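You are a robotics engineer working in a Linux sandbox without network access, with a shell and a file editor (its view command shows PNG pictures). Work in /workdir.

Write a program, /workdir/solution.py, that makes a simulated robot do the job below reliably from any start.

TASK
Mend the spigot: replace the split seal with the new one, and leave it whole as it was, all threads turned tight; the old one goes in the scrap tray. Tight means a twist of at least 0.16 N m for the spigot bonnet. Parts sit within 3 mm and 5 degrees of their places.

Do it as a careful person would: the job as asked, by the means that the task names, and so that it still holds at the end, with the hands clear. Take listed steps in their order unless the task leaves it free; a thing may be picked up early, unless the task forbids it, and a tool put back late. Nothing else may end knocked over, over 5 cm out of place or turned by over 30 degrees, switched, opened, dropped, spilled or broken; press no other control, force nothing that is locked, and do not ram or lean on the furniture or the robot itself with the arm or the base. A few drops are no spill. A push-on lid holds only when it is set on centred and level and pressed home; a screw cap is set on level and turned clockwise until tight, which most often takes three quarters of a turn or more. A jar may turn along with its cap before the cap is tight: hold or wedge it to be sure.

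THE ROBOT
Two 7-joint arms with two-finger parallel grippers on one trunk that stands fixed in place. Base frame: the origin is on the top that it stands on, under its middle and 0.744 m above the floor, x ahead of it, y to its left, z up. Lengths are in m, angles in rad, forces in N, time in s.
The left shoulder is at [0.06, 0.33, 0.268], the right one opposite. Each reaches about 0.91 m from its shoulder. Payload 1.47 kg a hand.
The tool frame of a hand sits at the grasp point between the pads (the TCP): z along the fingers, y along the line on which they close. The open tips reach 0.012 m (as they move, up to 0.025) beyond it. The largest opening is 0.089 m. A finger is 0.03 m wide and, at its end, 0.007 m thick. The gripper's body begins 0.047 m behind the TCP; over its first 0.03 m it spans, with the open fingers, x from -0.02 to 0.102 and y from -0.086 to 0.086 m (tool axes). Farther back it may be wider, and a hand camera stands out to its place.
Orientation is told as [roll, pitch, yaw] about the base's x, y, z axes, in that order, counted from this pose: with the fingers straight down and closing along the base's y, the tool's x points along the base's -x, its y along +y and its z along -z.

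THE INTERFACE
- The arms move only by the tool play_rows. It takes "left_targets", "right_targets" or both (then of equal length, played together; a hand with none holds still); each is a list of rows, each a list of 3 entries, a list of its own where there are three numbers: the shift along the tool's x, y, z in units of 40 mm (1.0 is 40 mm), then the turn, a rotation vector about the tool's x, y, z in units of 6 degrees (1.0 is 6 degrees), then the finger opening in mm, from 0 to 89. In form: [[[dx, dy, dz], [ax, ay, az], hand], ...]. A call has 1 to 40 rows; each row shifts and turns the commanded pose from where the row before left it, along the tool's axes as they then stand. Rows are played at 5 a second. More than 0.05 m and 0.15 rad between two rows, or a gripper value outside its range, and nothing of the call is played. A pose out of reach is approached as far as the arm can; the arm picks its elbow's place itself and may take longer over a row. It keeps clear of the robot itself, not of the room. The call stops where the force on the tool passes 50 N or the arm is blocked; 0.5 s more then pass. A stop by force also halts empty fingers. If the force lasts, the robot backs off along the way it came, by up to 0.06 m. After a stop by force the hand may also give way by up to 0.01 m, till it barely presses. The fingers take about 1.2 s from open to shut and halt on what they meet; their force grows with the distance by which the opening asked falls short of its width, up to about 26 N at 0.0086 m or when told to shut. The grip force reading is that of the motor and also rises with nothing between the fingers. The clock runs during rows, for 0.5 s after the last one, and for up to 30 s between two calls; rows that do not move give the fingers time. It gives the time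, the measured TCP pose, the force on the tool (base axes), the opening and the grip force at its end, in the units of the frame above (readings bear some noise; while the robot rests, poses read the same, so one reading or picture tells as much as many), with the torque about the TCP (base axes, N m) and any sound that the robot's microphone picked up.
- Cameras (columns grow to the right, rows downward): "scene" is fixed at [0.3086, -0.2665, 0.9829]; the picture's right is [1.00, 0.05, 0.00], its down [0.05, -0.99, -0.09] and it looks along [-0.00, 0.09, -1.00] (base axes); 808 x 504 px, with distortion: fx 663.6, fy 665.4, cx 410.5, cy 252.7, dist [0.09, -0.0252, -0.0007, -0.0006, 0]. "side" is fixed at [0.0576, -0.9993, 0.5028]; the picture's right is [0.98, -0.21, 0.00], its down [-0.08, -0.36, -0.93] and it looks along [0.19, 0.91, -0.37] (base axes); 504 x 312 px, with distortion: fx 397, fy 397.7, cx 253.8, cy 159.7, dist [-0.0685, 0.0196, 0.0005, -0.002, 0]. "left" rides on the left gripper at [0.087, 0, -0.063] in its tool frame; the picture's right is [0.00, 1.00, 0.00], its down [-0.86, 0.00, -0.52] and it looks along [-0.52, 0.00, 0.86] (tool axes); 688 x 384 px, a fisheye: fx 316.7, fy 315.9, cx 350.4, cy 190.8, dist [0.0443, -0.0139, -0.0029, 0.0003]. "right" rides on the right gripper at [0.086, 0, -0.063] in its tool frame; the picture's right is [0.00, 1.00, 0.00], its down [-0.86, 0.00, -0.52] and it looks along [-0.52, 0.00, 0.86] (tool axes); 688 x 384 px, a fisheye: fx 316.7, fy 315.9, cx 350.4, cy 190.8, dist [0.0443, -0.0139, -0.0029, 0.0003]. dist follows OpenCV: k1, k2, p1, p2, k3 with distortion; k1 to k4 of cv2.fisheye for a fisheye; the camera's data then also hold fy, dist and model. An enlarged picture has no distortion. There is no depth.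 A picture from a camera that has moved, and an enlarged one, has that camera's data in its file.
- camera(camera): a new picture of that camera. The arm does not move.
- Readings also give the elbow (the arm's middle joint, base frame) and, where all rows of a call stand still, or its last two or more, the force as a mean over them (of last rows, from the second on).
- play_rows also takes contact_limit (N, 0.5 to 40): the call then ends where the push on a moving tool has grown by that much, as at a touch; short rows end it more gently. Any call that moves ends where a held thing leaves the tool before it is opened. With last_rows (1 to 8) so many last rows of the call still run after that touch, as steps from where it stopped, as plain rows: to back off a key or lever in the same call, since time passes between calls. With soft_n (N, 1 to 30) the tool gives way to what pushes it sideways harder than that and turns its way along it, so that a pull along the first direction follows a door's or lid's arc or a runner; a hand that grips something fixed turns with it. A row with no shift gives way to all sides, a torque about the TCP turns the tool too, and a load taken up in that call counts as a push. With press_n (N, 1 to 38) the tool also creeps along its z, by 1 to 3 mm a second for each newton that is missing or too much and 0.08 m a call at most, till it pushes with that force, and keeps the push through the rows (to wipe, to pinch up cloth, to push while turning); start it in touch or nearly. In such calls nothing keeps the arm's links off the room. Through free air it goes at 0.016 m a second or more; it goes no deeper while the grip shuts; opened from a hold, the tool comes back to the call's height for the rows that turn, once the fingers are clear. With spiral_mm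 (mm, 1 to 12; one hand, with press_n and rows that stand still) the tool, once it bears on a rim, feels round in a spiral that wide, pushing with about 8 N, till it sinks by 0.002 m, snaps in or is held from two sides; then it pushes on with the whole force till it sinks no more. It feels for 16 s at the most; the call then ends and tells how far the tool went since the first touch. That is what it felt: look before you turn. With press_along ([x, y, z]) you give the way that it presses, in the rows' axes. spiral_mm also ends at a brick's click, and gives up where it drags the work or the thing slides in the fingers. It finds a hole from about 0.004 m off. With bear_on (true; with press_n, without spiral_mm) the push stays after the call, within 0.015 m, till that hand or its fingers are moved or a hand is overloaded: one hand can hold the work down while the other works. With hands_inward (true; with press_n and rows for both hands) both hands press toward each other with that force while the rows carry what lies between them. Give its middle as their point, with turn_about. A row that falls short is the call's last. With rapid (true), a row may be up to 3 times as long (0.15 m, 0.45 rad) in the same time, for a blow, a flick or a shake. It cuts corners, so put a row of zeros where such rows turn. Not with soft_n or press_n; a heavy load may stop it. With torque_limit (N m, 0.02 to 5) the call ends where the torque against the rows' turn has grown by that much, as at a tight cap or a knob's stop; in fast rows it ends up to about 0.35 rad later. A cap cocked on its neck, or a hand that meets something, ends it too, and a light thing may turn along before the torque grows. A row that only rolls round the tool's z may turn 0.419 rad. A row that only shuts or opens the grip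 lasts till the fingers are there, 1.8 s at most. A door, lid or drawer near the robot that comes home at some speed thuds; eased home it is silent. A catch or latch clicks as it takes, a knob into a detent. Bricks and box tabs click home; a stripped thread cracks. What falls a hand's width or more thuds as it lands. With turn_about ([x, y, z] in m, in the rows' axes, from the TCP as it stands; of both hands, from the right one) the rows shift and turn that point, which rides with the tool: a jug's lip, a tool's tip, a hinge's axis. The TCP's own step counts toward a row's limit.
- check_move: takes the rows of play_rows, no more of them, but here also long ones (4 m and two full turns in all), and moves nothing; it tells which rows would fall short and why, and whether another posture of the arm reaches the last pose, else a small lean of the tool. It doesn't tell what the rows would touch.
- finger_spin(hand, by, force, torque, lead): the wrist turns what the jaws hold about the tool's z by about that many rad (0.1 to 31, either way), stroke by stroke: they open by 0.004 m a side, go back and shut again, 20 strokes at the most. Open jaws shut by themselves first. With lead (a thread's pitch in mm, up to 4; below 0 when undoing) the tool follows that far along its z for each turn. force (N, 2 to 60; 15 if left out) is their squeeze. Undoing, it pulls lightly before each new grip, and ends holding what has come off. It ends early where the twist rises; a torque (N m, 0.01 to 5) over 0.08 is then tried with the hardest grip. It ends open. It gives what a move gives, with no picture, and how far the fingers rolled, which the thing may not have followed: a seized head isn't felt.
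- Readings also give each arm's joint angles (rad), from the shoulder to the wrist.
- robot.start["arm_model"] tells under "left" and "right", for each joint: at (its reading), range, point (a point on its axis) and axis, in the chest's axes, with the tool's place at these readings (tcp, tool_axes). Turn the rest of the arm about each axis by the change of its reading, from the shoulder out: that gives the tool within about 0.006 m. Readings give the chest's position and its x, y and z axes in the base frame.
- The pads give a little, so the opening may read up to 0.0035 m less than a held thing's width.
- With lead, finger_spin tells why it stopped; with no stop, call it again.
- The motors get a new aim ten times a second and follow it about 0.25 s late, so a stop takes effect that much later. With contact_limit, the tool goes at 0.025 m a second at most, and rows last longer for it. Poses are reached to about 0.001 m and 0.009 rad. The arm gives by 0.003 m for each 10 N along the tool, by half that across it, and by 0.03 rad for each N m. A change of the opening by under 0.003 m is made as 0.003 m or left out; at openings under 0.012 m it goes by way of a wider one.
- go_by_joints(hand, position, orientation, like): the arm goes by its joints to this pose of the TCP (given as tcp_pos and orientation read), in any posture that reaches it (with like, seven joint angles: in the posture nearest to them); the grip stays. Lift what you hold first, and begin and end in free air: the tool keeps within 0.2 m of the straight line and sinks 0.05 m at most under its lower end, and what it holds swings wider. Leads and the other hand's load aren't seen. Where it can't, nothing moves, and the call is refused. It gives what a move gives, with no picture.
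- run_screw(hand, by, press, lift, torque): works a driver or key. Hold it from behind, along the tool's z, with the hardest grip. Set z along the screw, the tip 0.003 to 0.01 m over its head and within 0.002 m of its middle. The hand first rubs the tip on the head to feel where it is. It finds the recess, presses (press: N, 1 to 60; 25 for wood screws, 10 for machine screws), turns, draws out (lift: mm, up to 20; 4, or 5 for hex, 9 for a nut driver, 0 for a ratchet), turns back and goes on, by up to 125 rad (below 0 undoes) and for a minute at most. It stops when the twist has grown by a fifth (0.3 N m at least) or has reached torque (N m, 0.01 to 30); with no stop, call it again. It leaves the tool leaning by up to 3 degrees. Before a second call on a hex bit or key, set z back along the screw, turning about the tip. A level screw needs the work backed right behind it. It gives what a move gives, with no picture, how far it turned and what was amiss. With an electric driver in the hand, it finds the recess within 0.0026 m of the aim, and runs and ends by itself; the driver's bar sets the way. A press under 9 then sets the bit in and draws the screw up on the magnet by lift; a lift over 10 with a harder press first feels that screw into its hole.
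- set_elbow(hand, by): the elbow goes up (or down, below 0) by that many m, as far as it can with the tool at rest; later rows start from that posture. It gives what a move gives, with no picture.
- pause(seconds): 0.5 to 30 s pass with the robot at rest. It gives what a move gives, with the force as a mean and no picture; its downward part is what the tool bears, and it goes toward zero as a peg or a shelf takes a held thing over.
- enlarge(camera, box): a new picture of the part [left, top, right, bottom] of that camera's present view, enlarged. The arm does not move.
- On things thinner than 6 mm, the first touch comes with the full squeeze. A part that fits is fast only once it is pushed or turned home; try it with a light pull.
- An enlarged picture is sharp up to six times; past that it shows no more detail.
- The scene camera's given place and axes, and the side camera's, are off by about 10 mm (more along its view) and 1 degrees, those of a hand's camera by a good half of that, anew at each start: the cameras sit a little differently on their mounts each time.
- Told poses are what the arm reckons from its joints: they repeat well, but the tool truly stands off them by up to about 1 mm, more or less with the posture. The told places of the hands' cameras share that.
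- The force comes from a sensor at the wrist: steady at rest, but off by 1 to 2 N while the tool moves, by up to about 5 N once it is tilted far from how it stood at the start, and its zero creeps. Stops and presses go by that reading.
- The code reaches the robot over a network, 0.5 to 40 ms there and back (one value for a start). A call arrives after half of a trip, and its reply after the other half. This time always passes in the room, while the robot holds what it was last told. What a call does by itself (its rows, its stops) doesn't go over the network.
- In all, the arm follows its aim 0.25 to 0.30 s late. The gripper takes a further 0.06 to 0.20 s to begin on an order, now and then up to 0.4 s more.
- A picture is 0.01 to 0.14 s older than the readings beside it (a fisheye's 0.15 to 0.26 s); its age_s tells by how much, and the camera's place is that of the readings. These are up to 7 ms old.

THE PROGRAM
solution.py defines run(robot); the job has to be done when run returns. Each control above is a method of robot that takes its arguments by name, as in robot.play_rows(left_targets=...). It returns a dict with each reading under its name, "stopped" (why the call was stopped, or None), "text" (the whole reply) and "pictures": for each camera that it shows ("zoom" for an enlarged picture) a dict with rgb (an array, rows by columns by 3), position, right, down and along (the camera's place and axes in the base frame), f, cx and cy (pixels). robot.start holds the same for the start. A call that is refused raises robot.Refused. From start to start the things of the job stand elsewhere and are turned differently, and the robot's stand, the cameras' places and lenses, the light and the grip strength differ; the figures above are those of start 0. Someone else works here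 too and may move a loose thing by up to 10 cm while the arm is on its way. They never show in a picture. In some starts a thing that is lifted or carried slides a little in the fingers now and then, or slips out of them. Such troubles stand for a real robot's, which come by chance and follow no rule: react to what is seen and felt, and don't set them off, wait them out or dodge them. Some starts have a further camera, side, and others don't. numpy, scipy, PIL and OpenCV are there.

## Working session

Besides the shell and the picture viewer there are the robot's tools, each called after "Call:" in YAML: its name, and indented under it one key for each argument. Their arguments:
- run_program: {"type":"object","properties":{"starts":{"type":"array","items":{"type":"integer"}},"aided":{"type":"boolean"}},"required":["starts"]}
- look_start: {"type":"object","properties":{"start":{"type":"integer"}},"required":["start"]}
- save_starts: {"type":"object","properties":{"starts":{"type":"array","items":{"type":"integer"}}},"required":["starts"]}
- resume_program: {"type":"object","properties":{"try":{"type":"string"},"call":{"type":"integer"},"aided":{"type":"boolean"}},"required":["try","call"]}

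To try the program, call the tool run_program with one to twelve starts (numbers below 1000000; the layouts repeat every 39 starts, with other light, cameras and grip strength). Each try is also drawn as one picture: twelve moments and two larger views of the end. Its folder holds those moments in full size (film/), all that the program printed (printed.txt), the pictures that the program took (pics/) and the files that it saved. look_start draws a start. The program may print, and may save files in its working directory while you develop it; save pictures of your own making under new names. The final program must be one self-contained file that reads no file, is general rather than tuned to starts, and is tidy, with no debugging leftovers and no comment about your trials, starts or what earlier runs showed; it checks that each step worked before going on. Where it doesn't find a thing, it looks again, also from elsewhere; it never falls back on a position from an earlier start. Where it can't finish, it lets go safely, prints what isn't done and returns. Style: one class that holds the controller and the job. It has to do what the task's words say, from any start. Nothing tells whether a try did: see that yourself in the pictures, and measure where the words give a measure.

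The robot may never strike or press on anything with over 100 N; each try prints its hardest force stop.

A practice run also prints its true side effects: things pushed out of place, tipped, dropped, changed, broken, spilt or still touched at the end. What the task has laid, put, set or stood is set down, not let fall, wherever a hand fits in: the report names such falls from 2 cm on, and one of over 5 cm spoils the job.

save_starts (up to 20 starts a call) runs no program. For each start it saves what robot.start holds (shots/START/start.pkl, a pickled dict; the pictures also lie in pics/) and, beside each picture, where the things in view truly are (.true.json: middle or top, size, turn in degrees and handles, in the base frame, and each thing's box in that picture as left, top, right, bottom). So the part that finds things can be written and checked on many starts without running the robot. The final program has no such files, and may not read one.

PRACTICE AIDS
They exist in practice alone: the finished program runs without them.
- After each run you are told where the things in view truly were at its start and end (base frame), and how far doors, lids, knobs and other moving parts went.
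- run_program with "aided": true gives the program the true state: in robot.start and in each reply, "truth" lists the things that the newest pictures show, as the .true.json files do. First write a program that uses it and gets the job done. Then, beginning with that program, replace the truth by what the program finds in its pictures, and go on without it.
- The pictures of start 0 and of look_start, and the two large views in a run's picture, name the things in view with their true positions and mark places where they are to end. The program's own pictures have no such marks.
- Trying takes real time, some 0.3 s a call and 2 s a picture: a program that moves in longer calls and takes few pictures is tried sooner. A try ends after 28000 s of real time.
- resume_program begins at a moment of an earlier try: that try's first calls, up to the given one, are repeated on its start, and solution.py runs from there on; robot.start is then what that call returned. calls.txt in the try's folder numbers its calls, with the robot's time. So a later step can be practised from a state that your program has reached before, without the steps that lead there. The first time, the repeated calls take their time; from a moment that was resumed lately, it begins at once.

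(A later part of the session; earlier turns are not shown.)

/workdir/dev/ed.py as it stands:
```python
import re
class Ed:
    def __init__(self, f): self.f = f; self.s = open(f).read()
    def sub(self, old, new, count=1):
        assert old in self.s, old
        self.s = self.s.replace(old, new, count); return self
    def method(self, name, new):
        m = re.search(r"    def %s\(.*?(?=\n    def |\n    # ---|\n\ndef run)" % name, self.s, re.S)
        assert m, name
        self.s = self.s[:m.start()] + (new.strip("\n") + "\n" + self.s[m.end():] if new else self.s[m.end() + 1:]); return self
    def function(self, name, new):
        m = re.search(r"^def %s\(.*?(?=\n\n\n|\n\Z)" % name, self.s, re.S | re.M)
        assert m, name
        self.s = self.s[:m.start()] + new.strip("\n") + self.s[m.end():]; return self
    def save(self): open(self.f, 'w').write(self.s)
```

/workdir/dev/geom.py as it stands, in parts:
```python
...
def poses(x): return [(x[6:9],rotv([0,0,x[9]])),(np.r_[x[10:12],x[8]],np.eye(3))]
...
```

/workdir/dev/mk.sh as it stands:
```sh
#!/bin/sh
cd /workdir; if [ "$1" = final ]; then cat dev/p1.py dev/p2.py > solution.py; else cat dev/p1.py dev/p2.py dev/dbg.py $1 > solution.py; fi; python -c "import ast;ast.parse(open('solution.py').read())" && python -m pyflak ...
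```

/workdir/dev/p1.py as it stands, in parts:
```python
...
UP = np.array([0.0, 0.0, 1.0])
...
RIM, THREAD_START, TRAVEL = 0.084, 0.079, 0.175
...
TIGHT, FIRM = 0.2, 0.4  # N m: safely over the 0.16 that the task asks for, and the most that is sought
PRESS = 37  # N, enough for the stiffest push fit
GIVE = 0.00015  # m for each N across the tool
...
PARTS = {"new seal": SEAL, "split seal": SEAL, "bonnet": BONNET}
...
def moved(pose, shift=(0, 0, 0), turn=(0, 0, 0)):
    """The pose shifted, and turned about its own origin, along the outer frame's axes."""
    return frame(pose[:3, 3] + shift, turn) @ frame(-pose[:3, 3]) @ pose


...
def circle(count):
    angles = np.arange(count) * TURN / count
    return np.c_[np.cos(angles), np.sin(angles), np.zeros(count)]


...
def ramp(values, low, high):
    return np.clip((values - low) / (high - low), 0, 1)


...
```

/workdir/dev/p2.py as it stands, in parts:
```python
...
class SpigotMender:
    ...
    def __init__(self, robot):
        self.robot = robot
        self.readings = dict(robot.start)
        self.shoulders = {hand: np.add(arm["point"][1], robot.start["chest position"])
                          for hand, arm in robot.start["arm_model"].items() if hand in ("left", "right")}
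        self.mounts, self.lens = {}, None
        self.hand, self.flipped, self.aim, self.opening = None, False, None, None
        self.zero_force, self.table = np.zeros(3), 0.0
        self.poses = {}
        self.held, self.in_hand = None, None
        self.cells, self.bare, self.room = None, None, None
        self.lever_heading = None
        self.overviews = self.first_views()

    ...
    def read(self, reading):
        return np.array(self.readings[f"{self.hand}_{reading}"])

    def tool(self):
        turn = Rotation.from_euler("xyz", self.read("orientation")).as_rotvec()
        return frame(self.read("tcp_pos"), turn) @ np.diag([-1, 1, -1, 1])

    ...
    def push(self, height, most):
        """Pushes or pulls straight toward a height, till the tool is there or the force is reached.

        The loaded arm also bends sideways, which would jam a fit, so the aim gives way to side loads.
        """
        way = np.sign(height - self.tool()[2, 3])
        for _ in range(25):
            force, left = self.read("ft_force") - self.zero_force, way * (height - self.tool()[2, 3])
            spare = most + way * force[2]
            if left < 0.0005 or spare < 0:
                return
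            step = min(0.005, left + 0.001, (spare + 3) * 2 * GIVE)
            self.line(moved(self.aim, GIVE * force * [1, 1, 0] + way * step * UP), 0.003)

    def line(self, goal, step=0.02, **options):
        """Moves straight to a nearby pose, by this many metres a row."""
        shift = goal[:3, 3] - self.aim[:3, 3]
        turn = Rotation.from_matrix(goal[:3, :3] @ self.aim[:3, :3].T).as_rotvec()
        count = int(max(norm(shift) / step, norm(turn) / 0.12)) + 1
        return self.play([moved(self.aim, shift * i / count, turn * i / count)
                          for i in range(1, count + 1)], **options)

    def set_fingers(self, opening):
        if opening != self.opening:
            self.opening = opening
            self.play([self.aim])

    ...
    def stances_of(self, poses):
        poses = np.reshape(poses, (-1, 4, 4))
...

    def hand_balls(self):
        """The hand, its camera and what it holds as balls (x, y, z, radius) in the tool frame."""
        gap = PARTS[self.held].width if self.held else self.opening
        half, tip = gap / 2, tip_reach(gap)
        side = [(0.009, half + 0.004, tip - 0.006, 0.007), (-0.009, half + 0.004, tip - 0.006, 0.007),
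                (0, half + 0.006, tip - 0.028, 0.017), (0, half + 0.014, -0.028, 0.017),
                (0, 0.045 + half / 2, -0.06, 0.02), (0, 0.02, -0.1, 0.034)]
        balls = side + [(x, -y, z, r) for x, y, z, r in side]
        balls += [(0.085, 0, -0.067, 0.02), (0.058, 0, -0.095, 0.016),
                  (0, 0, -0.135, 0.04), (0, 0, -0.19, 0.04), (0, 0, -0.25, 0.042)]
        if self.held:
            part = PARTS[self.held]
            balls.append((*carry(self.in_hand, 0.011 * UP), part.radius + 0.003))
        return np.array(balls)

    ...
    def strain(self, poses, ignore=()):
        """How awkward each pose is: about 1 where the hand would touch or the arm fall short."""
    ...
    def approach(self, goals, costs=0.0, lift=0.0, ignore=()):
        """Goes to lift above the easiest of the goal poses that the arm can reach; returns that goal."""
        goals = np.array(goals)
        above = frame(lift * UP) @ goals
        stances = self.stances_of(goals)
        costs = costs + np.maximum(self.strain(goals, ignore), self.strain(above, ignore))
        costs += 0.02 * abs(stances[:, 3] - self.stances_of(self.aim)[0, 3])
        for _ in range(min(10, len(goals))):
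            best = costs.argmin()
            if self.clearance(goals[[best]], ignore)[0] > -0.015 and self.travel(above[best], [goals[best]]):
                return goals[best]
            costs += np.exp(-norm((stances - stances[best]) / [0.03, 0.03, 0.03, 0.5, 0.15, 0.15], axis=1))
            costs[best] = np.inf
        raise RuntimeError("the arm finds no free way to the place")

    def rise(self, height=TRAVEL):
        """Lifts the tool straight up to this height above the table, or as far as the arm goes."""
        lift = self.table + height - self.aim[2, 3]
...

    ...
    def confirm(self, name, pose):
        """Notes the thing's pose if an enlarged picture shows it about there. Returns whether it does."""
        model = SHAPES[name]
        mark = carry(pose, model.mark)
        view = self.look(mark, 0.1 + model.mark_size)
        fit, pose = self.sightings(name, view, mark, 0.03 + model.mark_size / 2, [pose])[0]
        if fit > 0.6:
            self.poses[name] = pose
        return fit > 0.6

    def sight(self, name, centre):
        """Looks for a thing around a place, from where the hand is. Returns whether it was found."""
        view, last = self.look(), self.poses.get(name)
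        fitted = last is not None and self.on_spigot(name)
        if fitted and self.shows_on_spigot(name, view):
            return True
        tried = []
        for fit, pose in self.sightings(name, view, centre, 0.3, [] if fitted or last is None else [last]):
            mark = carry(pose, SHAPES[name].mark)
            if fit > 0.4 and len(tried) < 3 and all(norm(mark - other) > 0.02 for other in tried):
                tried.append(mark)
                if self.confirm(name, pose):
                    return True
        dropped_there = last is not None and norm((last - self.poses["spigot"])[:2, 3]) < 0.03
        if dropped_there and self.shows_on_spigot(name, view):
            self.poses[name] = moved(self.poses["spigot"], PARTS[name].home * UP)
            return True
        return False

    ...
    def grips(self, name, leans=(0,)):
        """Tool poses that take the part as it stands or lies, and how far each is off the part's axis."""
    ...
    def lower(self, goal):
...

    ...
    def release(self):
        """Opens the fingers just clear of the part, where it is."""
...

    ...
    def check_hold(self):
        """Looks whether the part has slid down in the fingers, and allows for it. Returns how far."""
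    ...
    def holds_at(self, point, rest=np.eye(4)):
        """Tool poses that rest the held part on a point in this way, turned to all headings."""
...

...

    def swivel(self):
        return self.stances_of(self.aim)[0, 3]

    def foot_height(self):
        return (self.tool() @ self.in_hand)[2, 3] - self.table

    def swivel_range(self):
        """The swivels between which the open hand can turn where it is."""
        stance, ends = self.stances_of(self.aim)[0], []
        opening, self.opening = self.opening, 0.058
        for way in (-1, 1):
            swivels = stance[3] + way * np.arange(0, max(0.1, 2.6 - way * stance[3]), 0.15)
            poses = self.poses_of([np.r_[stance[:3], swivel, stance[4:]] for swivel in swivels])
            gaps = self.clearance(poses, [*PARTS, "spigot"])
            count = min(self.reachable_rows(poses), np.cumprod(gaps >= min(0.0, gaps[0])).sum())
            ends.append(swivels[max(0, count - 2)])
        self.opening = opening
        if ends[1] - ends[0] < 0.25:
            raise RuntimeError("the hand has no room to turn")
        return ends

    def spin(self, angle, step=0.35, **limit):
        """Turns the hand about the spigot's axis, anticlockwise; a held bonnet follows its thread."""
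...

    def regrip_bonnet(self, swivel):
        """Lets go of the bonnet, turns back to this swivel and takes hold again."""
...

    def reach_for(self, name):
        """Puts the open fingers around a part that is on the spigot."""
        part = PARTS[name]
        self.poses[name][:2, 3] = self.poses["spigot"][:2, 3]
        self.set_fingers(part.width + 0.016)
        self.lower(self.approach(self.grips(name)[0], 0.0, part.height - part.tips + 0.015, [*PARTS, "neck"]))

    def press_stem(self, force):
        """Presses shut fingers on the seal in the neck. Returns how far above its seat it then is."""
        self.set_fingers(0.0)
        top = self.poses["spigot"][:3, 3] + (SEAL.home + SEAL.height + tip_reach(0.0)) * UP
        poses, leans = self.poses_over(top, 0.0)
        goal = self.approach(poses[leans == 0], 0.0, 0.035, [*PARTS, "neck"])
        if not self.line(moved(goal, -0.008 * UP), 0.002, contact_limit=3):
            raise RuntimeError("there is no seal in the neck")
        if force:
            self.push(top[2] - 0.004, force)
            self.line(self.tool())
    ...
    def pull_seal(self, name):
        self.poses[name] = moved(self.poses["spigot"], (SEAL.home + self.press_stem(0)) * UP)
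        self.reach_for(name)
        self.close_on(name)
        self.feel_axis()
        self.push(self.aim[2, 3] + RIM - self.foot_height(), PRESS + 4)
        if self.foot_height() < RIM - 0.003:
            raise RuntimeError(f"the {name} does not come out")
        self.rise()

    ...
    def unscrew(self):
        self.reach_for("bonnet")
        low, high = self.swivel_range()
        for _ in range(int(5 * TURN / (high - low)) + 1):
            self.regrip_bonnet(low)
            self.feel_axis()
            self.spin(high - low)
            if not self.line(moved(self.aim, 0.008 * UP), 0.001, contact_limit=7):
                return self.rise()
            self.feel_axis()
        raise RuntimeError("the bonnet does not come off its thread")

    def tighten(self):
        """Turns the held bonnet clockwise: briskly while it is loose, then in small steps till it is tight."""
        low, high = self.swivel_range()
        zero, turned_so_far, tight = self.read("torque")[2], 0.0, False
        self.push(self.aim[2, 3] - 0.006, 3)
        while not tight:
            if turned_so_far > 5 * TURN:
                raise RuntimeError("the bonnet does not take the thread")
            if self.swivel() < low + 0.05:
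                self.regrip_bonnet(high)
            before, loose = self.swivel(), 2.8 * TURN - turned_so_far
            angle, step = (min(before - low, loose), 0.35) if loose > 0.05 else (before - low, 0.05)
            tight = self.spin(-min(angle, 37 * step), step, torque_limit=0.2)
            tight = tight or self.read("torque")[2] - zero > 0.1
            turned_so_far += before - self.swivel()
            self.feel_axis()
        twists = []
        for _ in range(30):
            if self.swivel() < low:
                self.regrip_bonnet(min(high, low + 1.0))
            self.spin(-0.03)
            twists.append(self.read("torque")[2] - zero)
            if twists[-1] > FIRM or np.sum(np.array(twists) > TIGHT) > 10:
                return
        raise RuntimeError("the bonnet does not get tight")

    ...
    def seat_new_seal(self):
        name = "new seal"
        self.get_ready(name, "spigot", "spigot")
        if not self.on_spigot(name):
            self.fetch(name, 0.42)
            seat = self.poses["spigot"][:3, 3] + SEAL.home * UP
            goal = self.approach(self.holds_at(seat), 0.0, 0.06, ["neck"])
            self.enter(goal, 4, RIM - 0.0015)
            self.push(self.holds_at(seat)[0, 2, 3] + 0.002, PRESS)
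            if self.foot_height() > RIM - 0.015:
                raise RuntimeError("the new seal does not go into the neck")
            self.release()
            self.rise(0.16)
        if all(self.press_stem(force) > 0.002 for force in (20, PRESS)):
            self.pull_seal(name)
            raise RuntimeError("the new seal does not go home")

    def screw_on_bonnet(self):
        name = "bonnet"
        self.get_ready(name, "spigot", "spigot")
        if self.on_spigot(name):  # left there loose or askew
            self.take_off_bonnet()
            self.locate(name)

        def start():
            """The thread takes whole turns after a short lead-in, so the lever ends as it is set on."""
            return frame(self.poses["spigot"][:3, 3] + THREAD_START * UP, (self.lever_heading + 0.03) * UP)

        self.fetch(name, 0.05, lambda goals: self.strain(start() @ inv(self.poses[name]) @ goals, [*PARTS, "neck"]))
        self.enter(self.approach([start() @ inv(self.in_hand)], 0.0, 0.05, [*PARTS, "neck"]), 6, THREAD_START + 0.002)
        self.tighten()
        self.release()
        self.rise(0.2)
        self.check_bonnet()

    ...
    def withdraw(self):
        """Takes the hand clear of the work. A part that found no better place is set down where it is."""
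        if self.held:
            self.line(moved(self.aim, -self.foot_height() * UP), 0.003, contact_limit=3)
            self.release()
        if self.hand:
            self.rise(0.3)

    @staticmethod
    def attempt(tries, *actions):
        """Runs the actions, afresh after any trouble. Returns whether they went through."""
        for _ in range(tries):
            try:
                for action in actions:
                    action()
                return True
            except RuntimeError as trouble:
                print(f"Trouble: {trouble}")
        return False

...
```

```bash
cd /workdir && grep -A12 "^press_stem 37" runs/024_start6/log.txt | tail -7 | cut -c1-150; cat > tmp/e.py <<'E'
import sys; sys.path.insert(0,'dev')
from ed import Ed
e=Ed('dev/p2.py')
e.method('enter', '''
    def enter(self, goal):
        """Sets the held part into or over the neck, feeling for the way in, and leaves it lightly pressed."""
        goal = moved(goal, self.check_hold() * UP)
        above = (RIM + 0.009 + self.table - (goal @ self.in_hand)[2, 3]) * UP
        for offset in [0 * UP, *0.0013 * circle(6)]:
            self.lower(moved(goal, offset + above))
            self.line(moved(goal, offset - 0.006 * UP), 0.001, contact_limit=5)
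            self.push(goal[2, 3] - 0.006, 8)
            self.line(self.tool())
            if self.foot_height() < RIM - 0.002:
                return self.push(goal[2, 3] - 0.006, 3)
            self.line(moved(goal, offset + above))
        raise RuntimeError(f"the {self.held} does not pass the spigot's rim")
''')
e.sub('''            goal = self.approach(self.holds_at(seat), 0.0, 0.06, ["neck"])
            self.enter(goal, 4, RIM - 0.0015)
''', '''            self.enter(self.approach(self.holds_at(seat), 0.0, 0.06, ["neck"]))
''')
e.sub('''[*PARTS, "neck"]), 6, THREAD_START + 0.002)''', '''[*PARTS, "neck"]))''')
e.sub('''        if ends[1] - ends[0] < 0.25:
            raise RuntimeError("the hand has no room to turn")
''', '')
e.method('reach_for', '''
    def reach_for(self, name):
        """Puts the open fingers around a part that is on the spigot, where the hand has most room to turn."""
        part, ignore = PARTS[name], [*PARTS, "neck"]
        self.poses[name][:2, 3] = self.poses["spigot"][:2, 3]
        self.set_fingers(part.width + 0.016)
        goals = self.grips(name)[0]
        costs = gaussian_filter(np.minimum(self.strain(goals, ignore), 1), 5, mode="wrap")
        self.lower(self.approach(goals, costs, part.height - part.tips + 0.015, ignore))

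    def reach_for_turning(self):
        self.reach_for("bonnet")
        low, high = self.swivel_range()
        if high - low < 0.25:
            raise RuntimeError("the hand has no room to turn")
        return low, high
''')
e.sub('''        self.reach_for("bonnet")
        low, high = self.swivel_range()
        for _ in''', '''        low, high = self.reach_for_turning()
        for _ in''')
e.sub('''        low, high = self.swivel_range()
        zero, turned_so_far, tight = self.read("torque")[2], 0.0, False
        self.push(self.aim[2, 3] - 0.006, 3)
''', '''        low, high = self.swivel_range()
        zero, turned_so_far, tight = self.read("torque")[2], self.swivel() - low, False
        self.spin(-turned_so_far)
        if high - low < 1.2:
            self.release()
            self.rise()
            low, high = self.reach_for_turning()
''')
e.sub('''            if self.swivel() < low + 0.05:
                self.regrip_bonnet(high)''', '''            if self.swivel() < low + 0.05 or not self.held:
                self.regrip_bonnet(high)''')
e.sub('''        costs += 0.02 * abs(stances[:, 3] - self.stances_of(self.aim)[0, 3])
''', '''        costs += 0.02 * abs(stances[:, 3] - self.swivel())
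        costs += 0.15 * (self.setbacks > 1) * np.cos(stances[:, 3] + 2.4 * self.setbacks)  # from another side
''')
e.sub('''    def swivel(self):
        return self.stances_of(self.aim)[0, 3]

''', '')
e.sub('''    def hand_balls(self):''', '''    def swivel(self):
        return self.stances_of(self.aim)[0, 3]

    def hand_balls(self):''')
e.sub('''    @staticmethod
    def attempt(tries, *actions):''', '''    def attempt(self, tries, *actions):''')
e.sub('for _ in range(tries):', 'for self.setbacks in range(tries):')
e.sub('''        self.lever_heading = None
''', '''        self.lever_heading, self.setbacks = None, 0
''')
e.sub('self.foot_height(), PRESS + 4)', 'self.foot_height(), PRESS)')
e.save()
Ed('dev/p1.py').sub('PRESS = 37 ', 'PRESS = 41 ').save()
E
python tmp/e.py; dev/mk.sh; grep "sight new" runs/024_start6/log.txt runs/024_start9/log.txt | cut -c1-200; grep "sight tray" runs/024_start9/log.txt | cut -c1-200; grep " fit \[" runs/024_start9/log.txt
```

```text
   #185 t=269.9 n=4  xy=[ 201.6 -242.5] h=131.1 sw=-0.00 ln=0.01 F=[-2.8, 10.1, 27.8] Tz=0.04 gap=0.0 gf=21.2 
   #186 t=271.3 n=4  xy=[ 201.4 -242.3] h=130.8 sw=-0.00 ln=0.02 F=[-2.8, 11.1, 33.1] Tz=0.06 gap=0.0 gf=20.7 
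   #187 t=272.4 n=3  xy=[ 201.4 -242.2] h=130.4 sw=-0.00 ln=0.02 F=[-2.4, 9.8, 34.7] Tz=0.06 gap=0.0 gf=21.0 
   #188 t=273.6 n=3  xy=[ 201.1 -240.8] h=124.8 sw=-0.00 ln=0.02 F=[-1.8, 4.2, 27.9] Tz=0.0 gap=0.0 gf=21.3 
   #189 t=274.9 n=4  xy=[ 201.4 -240.8] h=124.4 sw=-0.00 ln=0.03 F=[-1.9, 6.4, 32.8] Tz=0.01 gap=0.0 gf=21.1 
   #190 t=276.1 n=3  xy=[ 201.4 -240.8] h=124.3 sw=-0.00 ln=0.03 F=[-1.6, 7.2, 35.3] Tz=0.01 gap=0.0 gf=21.5 
   #191 t=277.2 n=3  xy=[ 201.4 -240.5] h=124.1 sw=-0.00 ln=0.03 F=[-1.0, 6.5, 37.5] Tz=0.0 gap=0.0 gf=21.3 
1427 solution.py
runs/024_start6/log.txt:   #22 sight new seal r=0.3 [0.78, 0.55, 0.45, 0.4] [ 332.8 -340.4   -7.2] tilt 0 ERR [-0.2  0.6  0.3] yaw -120 truetilt 0 1.7s
runs/024_start6/log.txt:   #23 sight new seal r=0.04 [0.81, 0.8, 0.08, 0.06] [ 332.7 -340.1   -7.2] tilt 0 ERR [-0.3  0.9  0.3] yaw -120 truetilt 0 0.1s
runs/024_start6/log.txt:   #134 sight new seal r=0.3 [0.55, 0.55, 0.47, 0.46] [ 198.3 -286.1    5.9] tilt 86 ERR [-137.5   76.2   -6.6] yaw -22 truetilt 0 1.4s
runs/024_start6/log.txt:   #135 sight new seal r=0.04 [0.43, 0.39, 0.38, 0.24] [ 240.8 -306.7    1.9] tilt 86 ERR [-93.8  55.7 -10.6] yaw -26 truetilt 0 0.6s
runs/024_start6/log.txt:   #136 sight new seal r=0.04 [0.41, 0.4, 0.29, 0.25] [ 240.8 -306.7    1.9] tilt 86 ERR [-93.8  55.7 -10.6] yaw -26 truetilt 0 0.7s
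runs/024_start6/log.txt:   #137 sight new seal r=0.04 [0.51, 0.51, 0.12, 0.1] [ 332.8 -340.9   -7.6] tilt 0 ERR [-0.2  0.1 -0.1] yaw -120 truetilt 0 0.6s
runs/024_start6/log.txt:   #140 sight new seal r=0.3 [0.76, 0.74, 0.5, 0.49] [ 332.6 -340.8   -7.6] tilt 0 ERR [-0.4  0.2 -0.1] yaw -120 truetilt 0 1.4s
runs/024_start6/log.txt:   #141 sight new seal r=0.04 [0.9] [ 333.  -340.    -7.6] tilt 0 ERR [-0.   1.  -0.1] yaw -120 truetilt 0 0.0s
runs/024_start6/log.txt:   #145 sight new seal r=0.04 [0.91] [ 332.7 -340.4   -7.6] tilt 0 ERR [-0.3  0.6 -0.1] yaw -120 truetilt 0 0.0s
runs/024_start9/log.txt:   #24 sight new seal r=0.3 [0.77, 0.39, 0.36, 0.35] [ 234.  -285.1   -7. ] tilt 0 ERR [ 1.   0.9 -0.5] yaw 69 truetilt 0 1.7s
runs/024_start9/log.txt:   #25 sight new seal r=0.04 [0.8] [ 234.2 -285.3   -7. ] tilt 0 ERR [ 1.2  0.7 -0.5] yaw 69 truetilt 0 0.0s
runs/024_start9/log.txt:   #123 sight new seal r=0.3 [0.82] [ 234.4 -285.    -6.7] tilt 0 ERR [ 1.4  1.  -0.2] yaw 69 truetilt 0 0.0s
runs/024_start9/log.txt:   #124 sight new seal r=0.04 [0.73, 0.73, 0.27, 0.2] [ 234.  -285.5   -6.7] tilt 0 ERR [ 1.   0.5 -0.2] yaw 69 truetilt 0 0.2s
runs/024_start9/log.txt:   #128 sight new seal r=0.04 [0.69, 0.33, 0.23, 0.19] [ 251.3 -335.4   -6.7] tilt 0 ERR [ 1.3  0.6 -0.2] yaw 65 truetilt 0 0.2s
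runs/024_start9/log.txt:   #131 sight new seal r=0.04 [0.81] [ 251.6 -334.4   -6.7] tilt 0 ERR [ 1.6  1.6 -0.2] yaw 65 truetilt 0 0.0s
   #81 sight tray r=0.3 [0.65, 0.64, 0.52, 0.44] [257.6  44.1  -6.7] tilt 0 ERR [ 0.6 -0.9  0.3] yaw 179 truetilt 0 0.2s
   #82 sight tray r=0.075 [0.95] [256.8  45.8  -6.7] tilt 0 ERR [-0.2  0.8  0.3] yaw 180 truetilt 0 0.0s
   #106 sight tray r=0.3 [0.8, 0.74, 0.63, 0.38] [256.4  45.5  -6.7] tilt 0 ERR [-0.6  0.5  0.3] yaw 180 truetilt 0 0.1s
   #107 sight tray r=0.075 [0.9] [258.8  45.7  -6.7] tilt 0 ERR [1.8 0.7 0.3] yaw 180 truetilt 0 0.0s
   #110 sight tray r=0.075 [0.66, 0.66, 0.65, 0.54] [259.5  46.4  -6.7] tilt 0 ERR [2.5 1.4 0.3] yaw 180 truetilt 0 0.2s
   #118 sight tray r=0.3 [0.62, 0.62, 0.57, 0.52] [258.4  46.6  -6.7] tilt 0 ERR [1.4 1.6 0.3] yaw 180 truetilt 0 0.1s
   #119 sight tray r=0.075 [0.66, 0.66, 0.62, 0.36] [258.7  46.1  -6.7] tilt 0 ERR [1.7 1.1 0.3] yaw 180 truetilt 0 0.1s
   #275 sight tray r=0.3 [0.63, 0.63, 0.62, 0.52] [257.7  46.3  -6.7] tilt 0 ERR [0.7 1.3 0.3] yaw 180 truetilt 0 0.1s
   #276 sight tray r=0.075 [0.67, 0.67, 0.66, 0.55] [258.3  46.2  -6.7] tilt 0 ERR [1.3 1.2 0.3] yaw 180 truetilt 0 0.1s
      fit [-0.2 -0.3 -1.1] 0.49
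      fit [-0.2  0.7 -0.6 -0.2  6.1  8.3  2.9  2.1 -7.  22.8 -2. ] 0.79
```

```bash
cd /workdir && cat > tmp/e.py <<'E'
import sys; sys.path.insert(0,'dev')
from ed import Ed
e=Ed('dev/p2.py')
e.sub('''        for _ in range(25):
            force, left''', '''        for _ in range(45):
            force, left''')
e.sub('''            step = min(0.005, left + 0.001, (spare + 3) * 2 * GIVE)
            self.line(moved(self.aim, GIVE * force * [1, 1, 0] + way * step * UP), 0.003)''', '''            step = min(0.001 + 0.004 * ramp(norm(force[:2]), 7, 3), left + 0.001, (spare + 3) * 2 * GIVE)
            self.line(moved(self.aim, 1.4 * GIVE * force * [1, 1, 0] + way * step * UP), 0.003)''')
e.sub('''        if fit > 0.6:
            self.poses[name] = pose
        return fit > 0.6''', '''        found = fit > (0.6 if name in PARTS else 0.48)
        if found:
            self.poses[name] = pose
        return found''')
e.sub('if fit > 0.4 and len(tried) < 3', 'if fit > 0.35 and len(tried) < 3')
e.save()
E
python tmp/e.py; dev/mk.sh
```

```text
1428 solution.py
```

Call:
run_program:
  starts: [6,12,13,14,15,18]
  aided: true

```text
start 6: the program ran to its end; ended at 430 s after 293 calls; force stops 0; side effects: none; picture: runs/025_start6/film.png
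truly, at the start (base frame, m): new seal middle [0.333, -0.341, 0.014], turned 120.0 degrees; spigot bonnet middle [0.201, -0.242, 0.096], turned -86.0 degrees; scrap tray top [0.129, -0.114, -0.004], turned 126.0 degrees; leaflet middle [0.47, -0.203, 0.125], turned -92.0 degrees; portion ring middle [0.353, 0.058, -0.001], turned -86.0 degrees; pump plunger middle [0.417, 0.147, 0.044], turned -86.0 degrees; collar nut middle [0.318, 0.136, 0.004], turned -86.0 degrees; pump head middle [0.219, 0.11, 0.007], turned 4.0 degrees; scrap tray middle [0.129, -0.114, 0.003], turned -54.0 degrees
truly, at the end (base frame, m): new seal middle [0.202, -0.242, 0.072], turned 116.0 degrees; spigot bonnet middle [0.201, -0.242, 0.096], turned -85.0 degrees; split seal middle [0.13, -0.114, 0.018], turned -67.0 degrees; scrap tray top [0.129, -0.114, -0.004], turned 126.0 degrees; scrap tray middle [0.129, -0.114, 0.003], turned -54.0 degrees; pump head middle [0.219, 0.11, 0.007], turned 4.0 degrees; portion ring middle [0.353, 0.058, -0.001], turned -86.0 degrees; leaflet middle [0.47, -0.203, 0.125], turned -92.0 degrees; collar nut middle [0.318, 0.136, 0.004], turned -86.0 degrees
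The spigot is mended.

start 12: the program ran to its end; ended at 547 s after 348 calls; force stops 0; side effects: none; picture: runs/025_start12/film.png
truly, at the start (base frame, m): new seal middle [0.249, -0.344, 0.019], turned 51.0 degrees; spigot bonnet middle [0.235, -0.241, 0.101], turned -92.0 degrees; scrap tray top [0.224, -0.078, 0.001], turned 62.0 degrees; leaflet middle [0.461, -0.211, 0.13], turned -99.0 degrees; scrap tray middle [0.224, -0.078, 0.008], turned -118.0 degrees; portion ring middle [0.413, 0.044, 0.004], turned -92.0 degrees; pump head middle [0.285, 0.108, 0.012], turned -2.0 degrees; collar nut middle [0.386, 0.125, 0.009], turned -92.0 degrees; pump plunger middle [0.486, 0.127, 0.049], turned -92.0 degrees; syrup server middle [0.399, 0.255, 0.047], turned -92.0 degrees
truly, at the end (base frame, m): new seal middle [0.235, -0.241, 0.077], turned 51.0 degrees; spigot bonnet middle [0.235, -0.241, 0.101], turned -90.0 degrees; split seal middle [0.224, -0.077, 0.023], turned -80.0 degrees; scrap tray top [0.224, -0.078, 0.001], turned 62.0 degrees; scrap tray middle [0.224, -0.078, 0.008], turned -118.0 degrees; leaflet middle [0.461, -0.211, 0.13], turned -99.0 degrees; pump head middle [0.285, 0.108, 0.012], turned -2.0 degrees; portion ring middle [0.413, 0.044, 0.004], turned -92.0 degrees; collar nut middle [0.386, 0.125, 0.009], turned -92.0 degrees; pump plunger middle [0.486, 0.127, 0.049], turned -92.0 degrees; valve ball middle [0.274, 0.238, 0.01], turned -92.0 degrees
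Trouble: the bonnet does not sit as it did before
The spigot is mended.

start 13: the program ran to its end; ended at 737 s after 462 calls; force stops 0; side effects: none; picture: runs/025_start13/film.png
truly, at the start (base frame, m): new seal middle [0.287, -0.223, 0.019], turned 140.0 degrees; spigot bonnet middle [0.263, -0.124, 0.101], turned -77.0 degrees; scrap tray top [0.226, 0.002, 0.002], turned 127.0 degrees; leaflet middle [0.499, -0.053, 0.13], turned -84.0 degrees; scrap tray middle [0.226, 0.002, 0.009], turned -53.0 degrees
truly, at the end (base frame, m): new seal middle [0.263, -0.124, 0.077], turned -125.0 degrees; spigot bonnet middle [0.263, -0.124, 0.101], turned -72.0 degrees; split seal middle [0.228, 0.003, 0.023], turned -76.0 degrees; scrap tray top [0.226, 0.002, 0.002], turned 127.0 degrees; scrap tray middle [0.226, 0.002, 0.009], turned -53.0 degrees; leaflet middle [0.499, -0.053, 0.13], turned -84.0 degrees; pump head middle [0.225, 0.226, 0.013], turned 13.0 degrees; portion ring middle [0.365, 0.196, 0.005], turned -77.0 degrees; collar nut middle [0.318, 0.267, 0.009], turned -77.0 degrees; pump plunger middle [0.414, 0.294, 0.05], turned -77.0 degrees
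Trouble: the new seal is no longer where it was
Trouble: the bonnet does not sit as it did before
Trouble: the bonnet does not sit as it did before
The spigot is mended.

start 14: the program ran to its end; ended at 335 s after 227 calls; force stops 0; side effects: none; picture: runs/025_start14/film.png
truly, at the start (base frame, m): new seal middle [0.207, -0.233, 0.02], turned -113.0 degrees; spigot bonnet middle [0.257, -0.168, 0.102], turned -83.0 degrees; scrap tray top [0.188, -0.001, 0.002], turned 129.0 degrees; leaflet middle [0.503, -0.098, 0.131], turned -86.0 degrees; portion ring middle [0.388, 0.141, 0.005], turned -83.0 degrees; pump plunger middle [0.446, 0.235, 0.05], turned -83.0 degrees; collar nut middle [0.348, 0.217, 0.01], turned -83.0 degrees; scrap tray middle [0.188, -0.001, 0.009], turned -51.0 degrees; pump head middle [0.251, 0.184, 0.013], turned 7.0 degrees
truly, at the end (base frame, m): new seal middle [0.257, -0.169, 0.078], turned -106.0 degrees; spigot bonnet middle [0.257, -0.168, 0.102], turned -80.0 degrees; split seal middle [0.188, -0.002, 0.024], turned -79.0 degrees; scrap tray top [0.188, -0.001, 0.002], turned 129.0 degrees; scrap tray middle [0.188, -0.001, 0.009], turned -51.0 degrees; pump head middle [0.251, 0.184, 0.013], turned 7.0 degrees; portion ring middle [0.388, 0.141, 0.005], turned -83.0 degrees; leaflet middle [0.503, -0.098, 0.131], turned -86.0 degrees; collar nut middle [0.348, 0.217, 0.01], turned -83.0 degrees; valve ball middle [0.219, 0.311, 0.011], turned -83.0 degrees; pump plunger middle [0.446, 0.235, 0.05], turned -83.0 degrees; ball rest middle [0.217, 0.33, 0.002], turned -83.0 degrees
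The spigot is mended.

start 15: the program ran to its end; ended at 344 s after 229 calls; force stops 0; side effects: none; picture: runs/025_start15/film.png
truly, at the start (base frame, m): new seal middle [0.195, -0.352, 0.021], turned -144.0 degrees; spigot bonnet middle [0.18, -0.177, 0.103], turned -93.0 degrees; scrap tray top [0.127, -0.004, 0.004], turned 72.0 degrees; leaflet middle [0.473, -0.154, 0.132], turned -91.0 degrees; portion ring middle [0.363, 0.105, 0.007], turned -93.0 degrees; pump plunger middle [0.436, 0.187, 0.052], turned -93.0 degrees; scrap tray middle [0.127, -0.004, 0.011], turned -108.0 degrees; collar nut middle [0.336, 0.187, 0.011], turned -93.0 degrees; pump head middle [0.235, 0.171, 0.015], turned -3.0 degrees
truly, at the end (base frame, m): spigot bonnet middle [0.18, -0.177, 0.103], turned -94.0 degrees; split seal middle [0.128, -0.004, 0.025], turned -92.0 degrees; scrap tray top [0.127, -0.004, 0.004], turned 72.0 degrees; scrap tray middle [0.127, -0.004, 0.011], turned -108.0 degrees; pump head middle [0.235, 0.171, 0.015], turned -3.0 degrees; portion ring middle [0.363, 0.105, 0.007], turned -93.0 degrees; collar nut middle [0.336, 0.187, 0.011], turned -93.0 degrees; leaflet middle [0.473, -0.154, 0.132], turned -91.0 degrees; valve ball middle [0.226, 0.302, 0.012], turned -93.0 degrees; pump plunger middle [0.436, 0.187, 0.052], turned -93.0 degrees
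The spigot is mended.

start 18: the program ran to its end; ended at 328 s after 225 calls; force stops 0; side effects: none; picture: runs/025_start18/film.png
truly, at the start (base frame, m): new seal middle [0.171, -0.269, 0.013], turned 108.0 degrees; spigot bonnet middle [0.191, -0.166, 0.095], turned -95.0 degrees; scrap tray top [0.23, 0.02, -0.005], turned 102.0 degrees; leaflet middle [0.449, -0.161, 0.124], turned -96.0 degrees; portion ring middle [0.383, 0.11, -0.002], turned -95.0 degrees; scrap tray middle [0.23, 0.02, 0.002], turned -78.0 degrees; pump plunger middle [0.46, 0.189, 0.043], turned -95.0 degrees; collar nut middle [0.36, 0.192, 0.003], turned -95.0 degrees; pump head middle [0.259, 0.181, 0.006], turned -5.0 degrees
truly, at the end (base frame, m): new seal middle [0.191, -0.165, 0.071], turned 108.0 degrees; spigot bonnet middle [0.191, -0.166, 0.095], turned -95.0 degrees; split seal middle [0.233, 0.02, 0.017], turned -87.0 degrees; scrap tray top [0.23, 0.02, -0.005], turned 102.0 degrees; scrap tray middle [0.23, 0.02, 0.002], turned -78.0 degrees; pump head middle [0.259, 0.181, 0.006], turned -5.0 degrees; portion ring middle [0.383, 0.11, -0.002], turned -95.0 degrees; leaflet middle [0.449, -0.161, 0.124], turned -96.0 degrees; collar nut middle [0.36, 0.192, 0.003], turned -95.0 degrees; pump plunger middle [0.46, 0.189, 0.043], turned -95.0 degrees; valve ball middle [0.254, 0.311, 0.004], turned -95.0 degrees; syrup server middle [0.38, 0.321, 0.041], turned -95.0 degrees; ball rest middle [0.255, 0.331, -0.005], turned -95.0 degrees; valve ball middle [0.257, 0.351, 0.004], turned -95.0 degrees
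The spigot is mended.
```

```bash
cd /workdir; dev/sum.sh runs/025*
```

```text
== runs/025_start12
S[ 0.7 0.3 -0.1] left False | zn0.81 | sw4.7 | p0.5 | zt0.91 | p0.0 | zt0.88 | zt0.86 | zt0.9 | zn0.86 | zn0.9 | hold 0.0 [ 0.2 0.3 -0.2] tilt 0 | e77.3 | p0.0 | zb0.99 | zb0.96 | hold 4.2 [-1.3 -0. 5.3] tilt 2 | e79.9 | sw4.7 | dz 0.4 dyaw -13.7 fit 0.94 | 
!! screw_on_bonnet the bonnet does not sit as it did before
 | sw4.7 | zb0.94 | zb0.96 | hold 4.3 [ 1.1 -0.2 3.3] tilt 2 | e78.2 | sw4.7 | dz -0.1 dyaw 2.3 fit 0.96 | zt0.9
== runs/025_start13
S[0.5 0. 1.3] left False | zn0.94 | sw4.7 | p-0.3 | zt0.81 | p-0.1 | zt0.92 | zt0.9 | zt0.92 | zn0.33 | zn0.77 | zn0.26 | 
!! pick_up the new seal is no longer where it was
 | 
!! seat_new_seal the new seal is no longer where it was
 | zn0.81 | zn0.89 | hold 0.0 [-0.1 -0. 0.3] tilt 0 | e78.3 | p-0.3 | zb0.87 | zb0.94 | hold 0.0 [1. 0.4 0.6] tilt 0 | e78.6 | sw4.8 | dz -1.0 dyaw 12.4 fit 0.72 | 
!! screw_on_bonnet the bonnet does not sit as it did before
 | sw4.7 | zb0.92 | zb0.95 | hold 0.0 [ 0.9 -0.2 -0.3] tilt 0 | e77.8 | sw4.7 | dz -0.3 dyaw -17.9 fit 0.79 | 
!! screw_on_bonnet the bonnet does not sit as it did before
 | sw4.7 | zb0.98 | zb0.91 | hold -0.0 [0.6 0.4 0.5] tilt 0 | e78.8 | sw4.8 | dz 0.7 dyaw 2.6 fit 0.82 | zt1.0
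== runs/025_start14
S[ 0.5 -0.4 0. ] left False | zn0.8 | sw4.8 | p0.1 | zt0.89 | p0.1 | zt0.99 | zt0.88 | zt1.0 | zn0.64 | zn0.74 | hold 0.0 [-0.5 0.2 0.4] tilt 1 | e78.0 | p0.0 | zb0.98 | zb1.0 | hold 0.0 [ 1. 0.4 -0.1] tilt 0 | e78.8 | sw4.8 | dz 0.3 dyaw 3.0 fit 0.96 | zt1.0
== runs/025_start15
S[0.2 0.5 0. ] left False | zn0.8 | sw4.8 | p0.2 | zt0.95 | p-0.1 | zt0.96 | zt0.75 | zt0.96 | zn0.7 | zn0.74 | hold 0.0 [-0.2 -0.2 0. ] tilt 1 | e76.1 | p-0.2 | zb0.96 | zb1.0 | hold -0.0 [ 0.8 0.3 -0.6] tilt 0 | e78.9 | sw4.8 | dz 0.5 dyaw -2.6 fit 0.94 | zt0.59
== runs/025_start18
S[-0.2 0.4 1. ] left False | zn0.91 | sw4.8 | p-0.2 | zt0.9 | p0.0 | zt0.87 | zt0.87 | zt0.89 | zn0.88 | zn0.93 | hold -0.0 [ 0.7 -0.4 0.4] tilt 0 | e78.3 | p-0.3 | zb0.85 | zb0.93 | hold -0.0 [ 0.9 0. -0.9] tilt 0 | e77.5 | sw4.8 | dz 0.4 dyaw -0.5 fit 0.92 | zt0.96
== runs/025_start6
S[ 0.5 -0.1 0.5] left False | zn0.78 | sw3.0 | p0.1 | zt0.91 | p-0.2 | zt0.76 | zt0.88 | zt0.93 | zn0.25 | zn0.84 | zn0.93 | hold 0.0 [-0.1 -0.4 0.1] tilt 1 | e77.9 | p5.8 | p-0.2 | zb0.95 | zb0.93 | hold 4.8 [ 1.2 -0.2 5.8] tilt 2 | e78.8 | sw0.4 | sw3.0 | dz -0.2 dyaw 1.5 fit 0.86 | zt0.92
```

```bash
cd /workdir && for r in 025_start12 025_start13; do echo $r; grep -A16 "hold bonnet" runs/$r/log.txt | grep -E "#|foot" | sed -E 's/t=[0-9.]+ //; s/gap.*gf=[0-9.]+//; s/contact_limit/c/; s/torque_limit/t/' | cut -c1-120; done
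```

```text
025_start12
   #186 hold bonnet slide 4.2 TRUE-shift [-1.3 -0.   5.3] tilt 2
   #187 n=9 {'c': 6} xy=[ 236.5 -241. ] h=125.2 sw=1.29 ln=0.00 F=[0.0, 0.1, -0.3] Tz=0.0  
   #188 n=22 {'c': 5} xy=[ 235.6 -240.6] h=111.5 sw=1.29 ln=0.00 F=[-0.6, 0.3, -0.1] Tz=-0.03  STOP17 
   #189 n=4  xy=[ 235.6 -240.7] h=111.5 sw=1.29 ln=0.00 F=[-2.9, 3.6, 5.2] Tz=0.0  
   #190 n=3  xy=[ 235.6 -240.7] h=111.5 sw=1.29 ln=0.00 F=[-2.2, 4.9, 8.2] Tz=-0.03  
   #191 n=3  xy=[ 235.6 -240.7] h=111.5 sw=1.29 ln=0.00 F=[-2.5, 3.7, 1.6] Tz=-0.02  
   #192 n=3  xy=[ 235.6 -240.6] h=111.5 sw=1.29 ln=0.00 F=[-0.7, 0.9, 2.1] Tz=-0.03  
   #193 n=3  xy=[ 235.6 -240.7] h=111.5 sw=1.29 ln=0.00 F=[-1.1, 1.8, 4.0] Tz=-0.03  
   -> enter foot 79.9
   #196 n=13  xy=[ 235.9 -241.1] h=110.0 sw=-2.31 ln=0.01 F=[-2.2, 7.5, 6.6] Tz=0.02  
   #197 n=3  xy=[ 235.9 -241. ] h=110.0 sw=-2.31 ln=0.01 F=[0.1, 0.0, 0.2] Tz=-0.01  
   #198 n=3  xy=[ 236.4 -241.9] h=107.8 sw=-2.31 ln=0.00 F=[-0.3, 0.1, -0.2] Tz=0.01  
   #199 n=16  xy=[ 236.4 -242.2] h=107.8 sw=2.34 ln=0.01 F=[0.1, 0.2, -0.4] Tz=0.0  
   #200 n=3  xy=[ 235.3 -241.8] h=108.0 sw=2.34 ln=0.00 F=[-2.2, 3.9, 1.3] Tz=0.0  
   #296 hold bonnet slide 4.3 TRUE-shift [ 1.1 -0.2  3.3] tilt 2
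   #297 n=9 {'c': 6} xy=[ 235.3 -240.8] h=124.5 sw=-1.86 ln=0.00 F=[0.7, 0.0, -0.7] Tz=-0.01  
   #298 n=22 {'c': 5} xy=[ 236.  -240.8] h=109.5 sw=-1.86 ln=0.00 F=[1.4, 0.2, 0.5] Tz=0.02  STOP19 
   #299 n=4  xy=[ 236.  -240.8] h=109.5 sw=-1.86 ln=0.00 F=[2.1, 2.6, 5.2] Tz=-0.01  
   #300 n=3  xy=[ 236.  -240.8] h=109.5 sw=-1.86 ln=0.00 F=[0.6, 4.3, 7.3] Tz=0.02  
   #301 n=3  xy=[ 236.  -240.8] h=109.5 sw=-1.86 ln=0.00 F=[0.9, 2.2, 8.0] Tz=-0.04  
   #302 n=3  xy=[ 236.  -240.8] h=109.5 sw=-1.86 ln=0.00 F=[3.2, -0.6, 0.6] Tz=-0.04  
   #303 n=3  xy=[ 236.  -240.8] h=109.5 sw=-1.86 ln=0.00 F=[1.8, 0.9, 2.6] Tz=-0.02  
   #304 n=3  xy=[ 236.  -240.8] h=109.5 sw=-1.86 ln=0.00 F=[1.4, 1.9, 4.4] Tz=-0.02  
   -> enter foot 78.2
   #307 n=4  xy=[ 236.  -240.9] h=109.3 sw=-2.31 ln=0.00 F=[1.4, 1.3, 4.4] Tz=0.02  
   #308 n=3  xy=[ 236. -241.] h=109.3 sw=-2.31 ln=0.00 F=[0.4, -0.3, 0.0] Tz=-0.01  
   #309 n=3  xy=[ 236.  -240.9] h=107.4 sw=-2.31 ln=0.00 F=[0.2, 0.0, -0.1] Tz=-0.01  
   #310 n=16  xy=[ 235.2 -241.5] h=107.5 sw=2.34 ln=0.00 F=[0.6, -0.1, 0.1] Tz=-0.01  
025_start13
   #193 hold bonnet slide 0.0 TRUE-shift [1.  0.4 0.6] tilt 0
   #194 n=10 {'c': 6} xy=[ 263.5 -123.6] h=118.1 sw=1.35 ln=0.00 F=[-0.3, 0.4, -0.4] Tz=0.0  
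   #195 n=23 {'c': 5} xy=[ 261.9 -124.8] h=104.6 sw=1.35 ln=0.00 F=[-3.2, -0.3, 0.2] Tz=-0.04  STOP17 
   #196 n=4  xy=[ 261.9 -124.8] h=104.6 sw=1.35 ln=0.00 F=[-4.7, 2.9, 6.0] Tz=-0.03  
   #197 n=3  xy=[ 261.9 -124.8] h=104.6 sw=1.35 ln=0.00 F=[-2.6, 1.2, 6.7] Tz=0.01  
   #198 n=3  xy=[ 261.9 -124.8] h=104.5 sw=1.36 ln=0.00 F=[-3.3, 2.3, 8.7] Tz=0.03  
   #199 n=3  xy=[ 261.9 -124.8] h=104.5 sw=1.36 ln=0.00 F=[-2.6, -2.9, -0.8] Tz=0.02  
   #200 n=3  xy=[ 261.9 -124.8] h=104.5 sw=1.36 ln=0.00 F=[-4.2, 1.6, 4.2] Tz=0.04  
   -> enter foot 78.6
   #203 n=13  xy=[ 264.3 -124.9] h=103.2 sw=-2.39 ln=0.00 F=[-5.0, -1.2, 3.5] Tz=0.0  
   #204 n=3  xy=[ 264.2 -124.9] h=103.2 sw=-2.39 ln=0.00 F=[-1.0, 0.1, -0.4] Tz=0.0  
   #205 n=3  xy=[ 264.8 -122.7] h=101.3 sw=-2.40 ln=0.00 F=[-0.7, -0.2, -0.5] Tz=0.0  
   #206 n=16  xy=[ 265.2 -122.6] h=101.7 sw=2.41 ln=0.00 F=[-0.5, 0.2, 0.3] Tz=-0.01  
   #207 n=3  xy=[ 263.8 -122.3] h=101.8 sw=2.40 ln=0.00 F=[-3.1, 0.0, 0.4] Tz=0.0  
   #302 hold bonnet slide 0.0 TRUE-shift [ 0.9 -0.2 -0.3] tilt 0
   #303 n=10 {'c': 6} xy=[ 264.1 -124.6] h=120.5 sw=1.41 ln=0.01 F=[-0.3, 0.3, -0.6] Tz=0.0  
   #304 n=23 {'c': 5} xy=[ 262.7 -124.6] h=105.1 sw=1.42 ln=0.01 F=[-3.0, -0.1, 0.3] Tz=0.0  STOP17 
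   #305 n=4  xy=[ 262.7 -124.7] h=105.1 sw=1.41 ln=0.01 F=[-4.2, 2.8, 6.0] Tz=-0.01  
   #306 n=3  xy=[ 262.7 -124.6] h=105.1 sw=1.41 ln=0.01 F=[-2.4, 1.2, 6.7] Tz=-0.04  
   #307 n=3  xy=[ 262.7 -124.6] h=105.0 sw=1.41 ln=0.01 F=[-3.4, 3.5, 10.7] Tz=-0.04  
   #308 n=3  xy=[ 262.6 -124.7] h=105.1 sw=1.41 ln=0.01 F=[-3.4, -0.7, 0.4] Tz=-0.02  
   #309 n=3  xy=[ 262.6 -124.7] h=105.0 sw=1.42 ln=0.01 F=[-3.0, 1.2, 4.3] Tz=-0.04  
   -> enter foot 77.8
   #312 n=13  xy=[ 263.5 -124.7] h=103.8 sw=-2.34 ln=0.01 F=[-5.0, 1.0, 3.4] Tz=0.02  
   #313 n=3  xy=[ 263.5 -124.7] h=103.8 sw=-2.33 ln=0.01 F=[-0.7, 0.0, 0.0] Tz=-0.01  
   #314 n=3  xy=[ 264.3 -123.4] h=102.9 sw=-2.34 ln=0.01 F=[-0.4, 0.2, -0.3] Tz=0.0  
   #315 n=16  xy=[ 264.5 -123.7] h=102.7 sw=2.31 ln=0.01 F=[-0.9, 0.4, -0.2] Tz=-0.01  
   #316 n=3  xy=[ 263.6 -123.4] h=102.5 sw=2.31 ln=0.00 F=[-2.8, 1.8, 0.7] Tz=-0.01  
   #411 hold bonnet slide -0.0 TRUE-shift [0.6 0.4 0.5] tilt 0
   #412 n=10 {'c': 6} xy=[ 263.6 -123.6] h=121.6 sw=-1.83 ln=0.01 F=[-0.9, 0.1, -0.8] Tz=0.0  
   #413 n=23 {'c': 5} xy=[ 264.  -124.1] h=107.1 sw=-1.83 ln=0.01 F=[-0.5, 0.4, 0.0] Tz=0.0  STOP16 
   #414 n=4  xy=[ 264.  -124.1] h=107.1 sw=-1.83 ln=0.01 F=[-1.9, 4.0, 6.8] Tz=-0.04  
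   #415 n=3  xy=[ 264.  -124.1] h=107.1 sw=-1.83 ln=0.01 F=[-1.8, 2.8, 7.3] Tz=-0.03  
   #416 n=3  xy=[ 264. -124.] h=107.1 sw=-1.83 ln=0.01 F=[-0.9, 0.7, 0.0] Tz=-0.03  
   #417 n=3  xy=[ 264. -124.] h=107.1 sw=-1.83 ln=0.01 F=[-1.1, 1.9, 2.1] Tz=-0.04  
   #418 n=3  xy=[ 264. -124.] h=107.1 sw=-1.83 ln=0.01 F=[-1.1, 0.8, 3.2] Tz=-0.04  
   -> enter foot 78.8
   #421 n=4  xy=[ 264.1 -124.5] h=106.9 sw=-2.43 ln=0.01 F=[-0.7, -1.0, 3.4] Tz=0.03  
   #422 n=3  xy=[ 264.1 -124.5] h=106.9 sw=-2.43 ln=0.01 F=[-0.7, 0.2, -0.3] Tz=0.0  
   #423 n=3  xy=[ 262.8 -123.9] h=104.6 sw=-2.43 ln=0.00 F=[-0.5, 0.3, -0.8] Tz=0.0  
   #424 n=16  xy=[ 263.3 -123.7] h=104.5 sw=2.37 ln=0.01 F=[-0.8, -0.1, -0.3] Tz=0.0  
   #425 n=3  xy=[ 263.3 -123.8] h=105.0 sw=2.37 ln=0.00 F=[2.0, 0.1, -0.2] Tz=-0.03  
```

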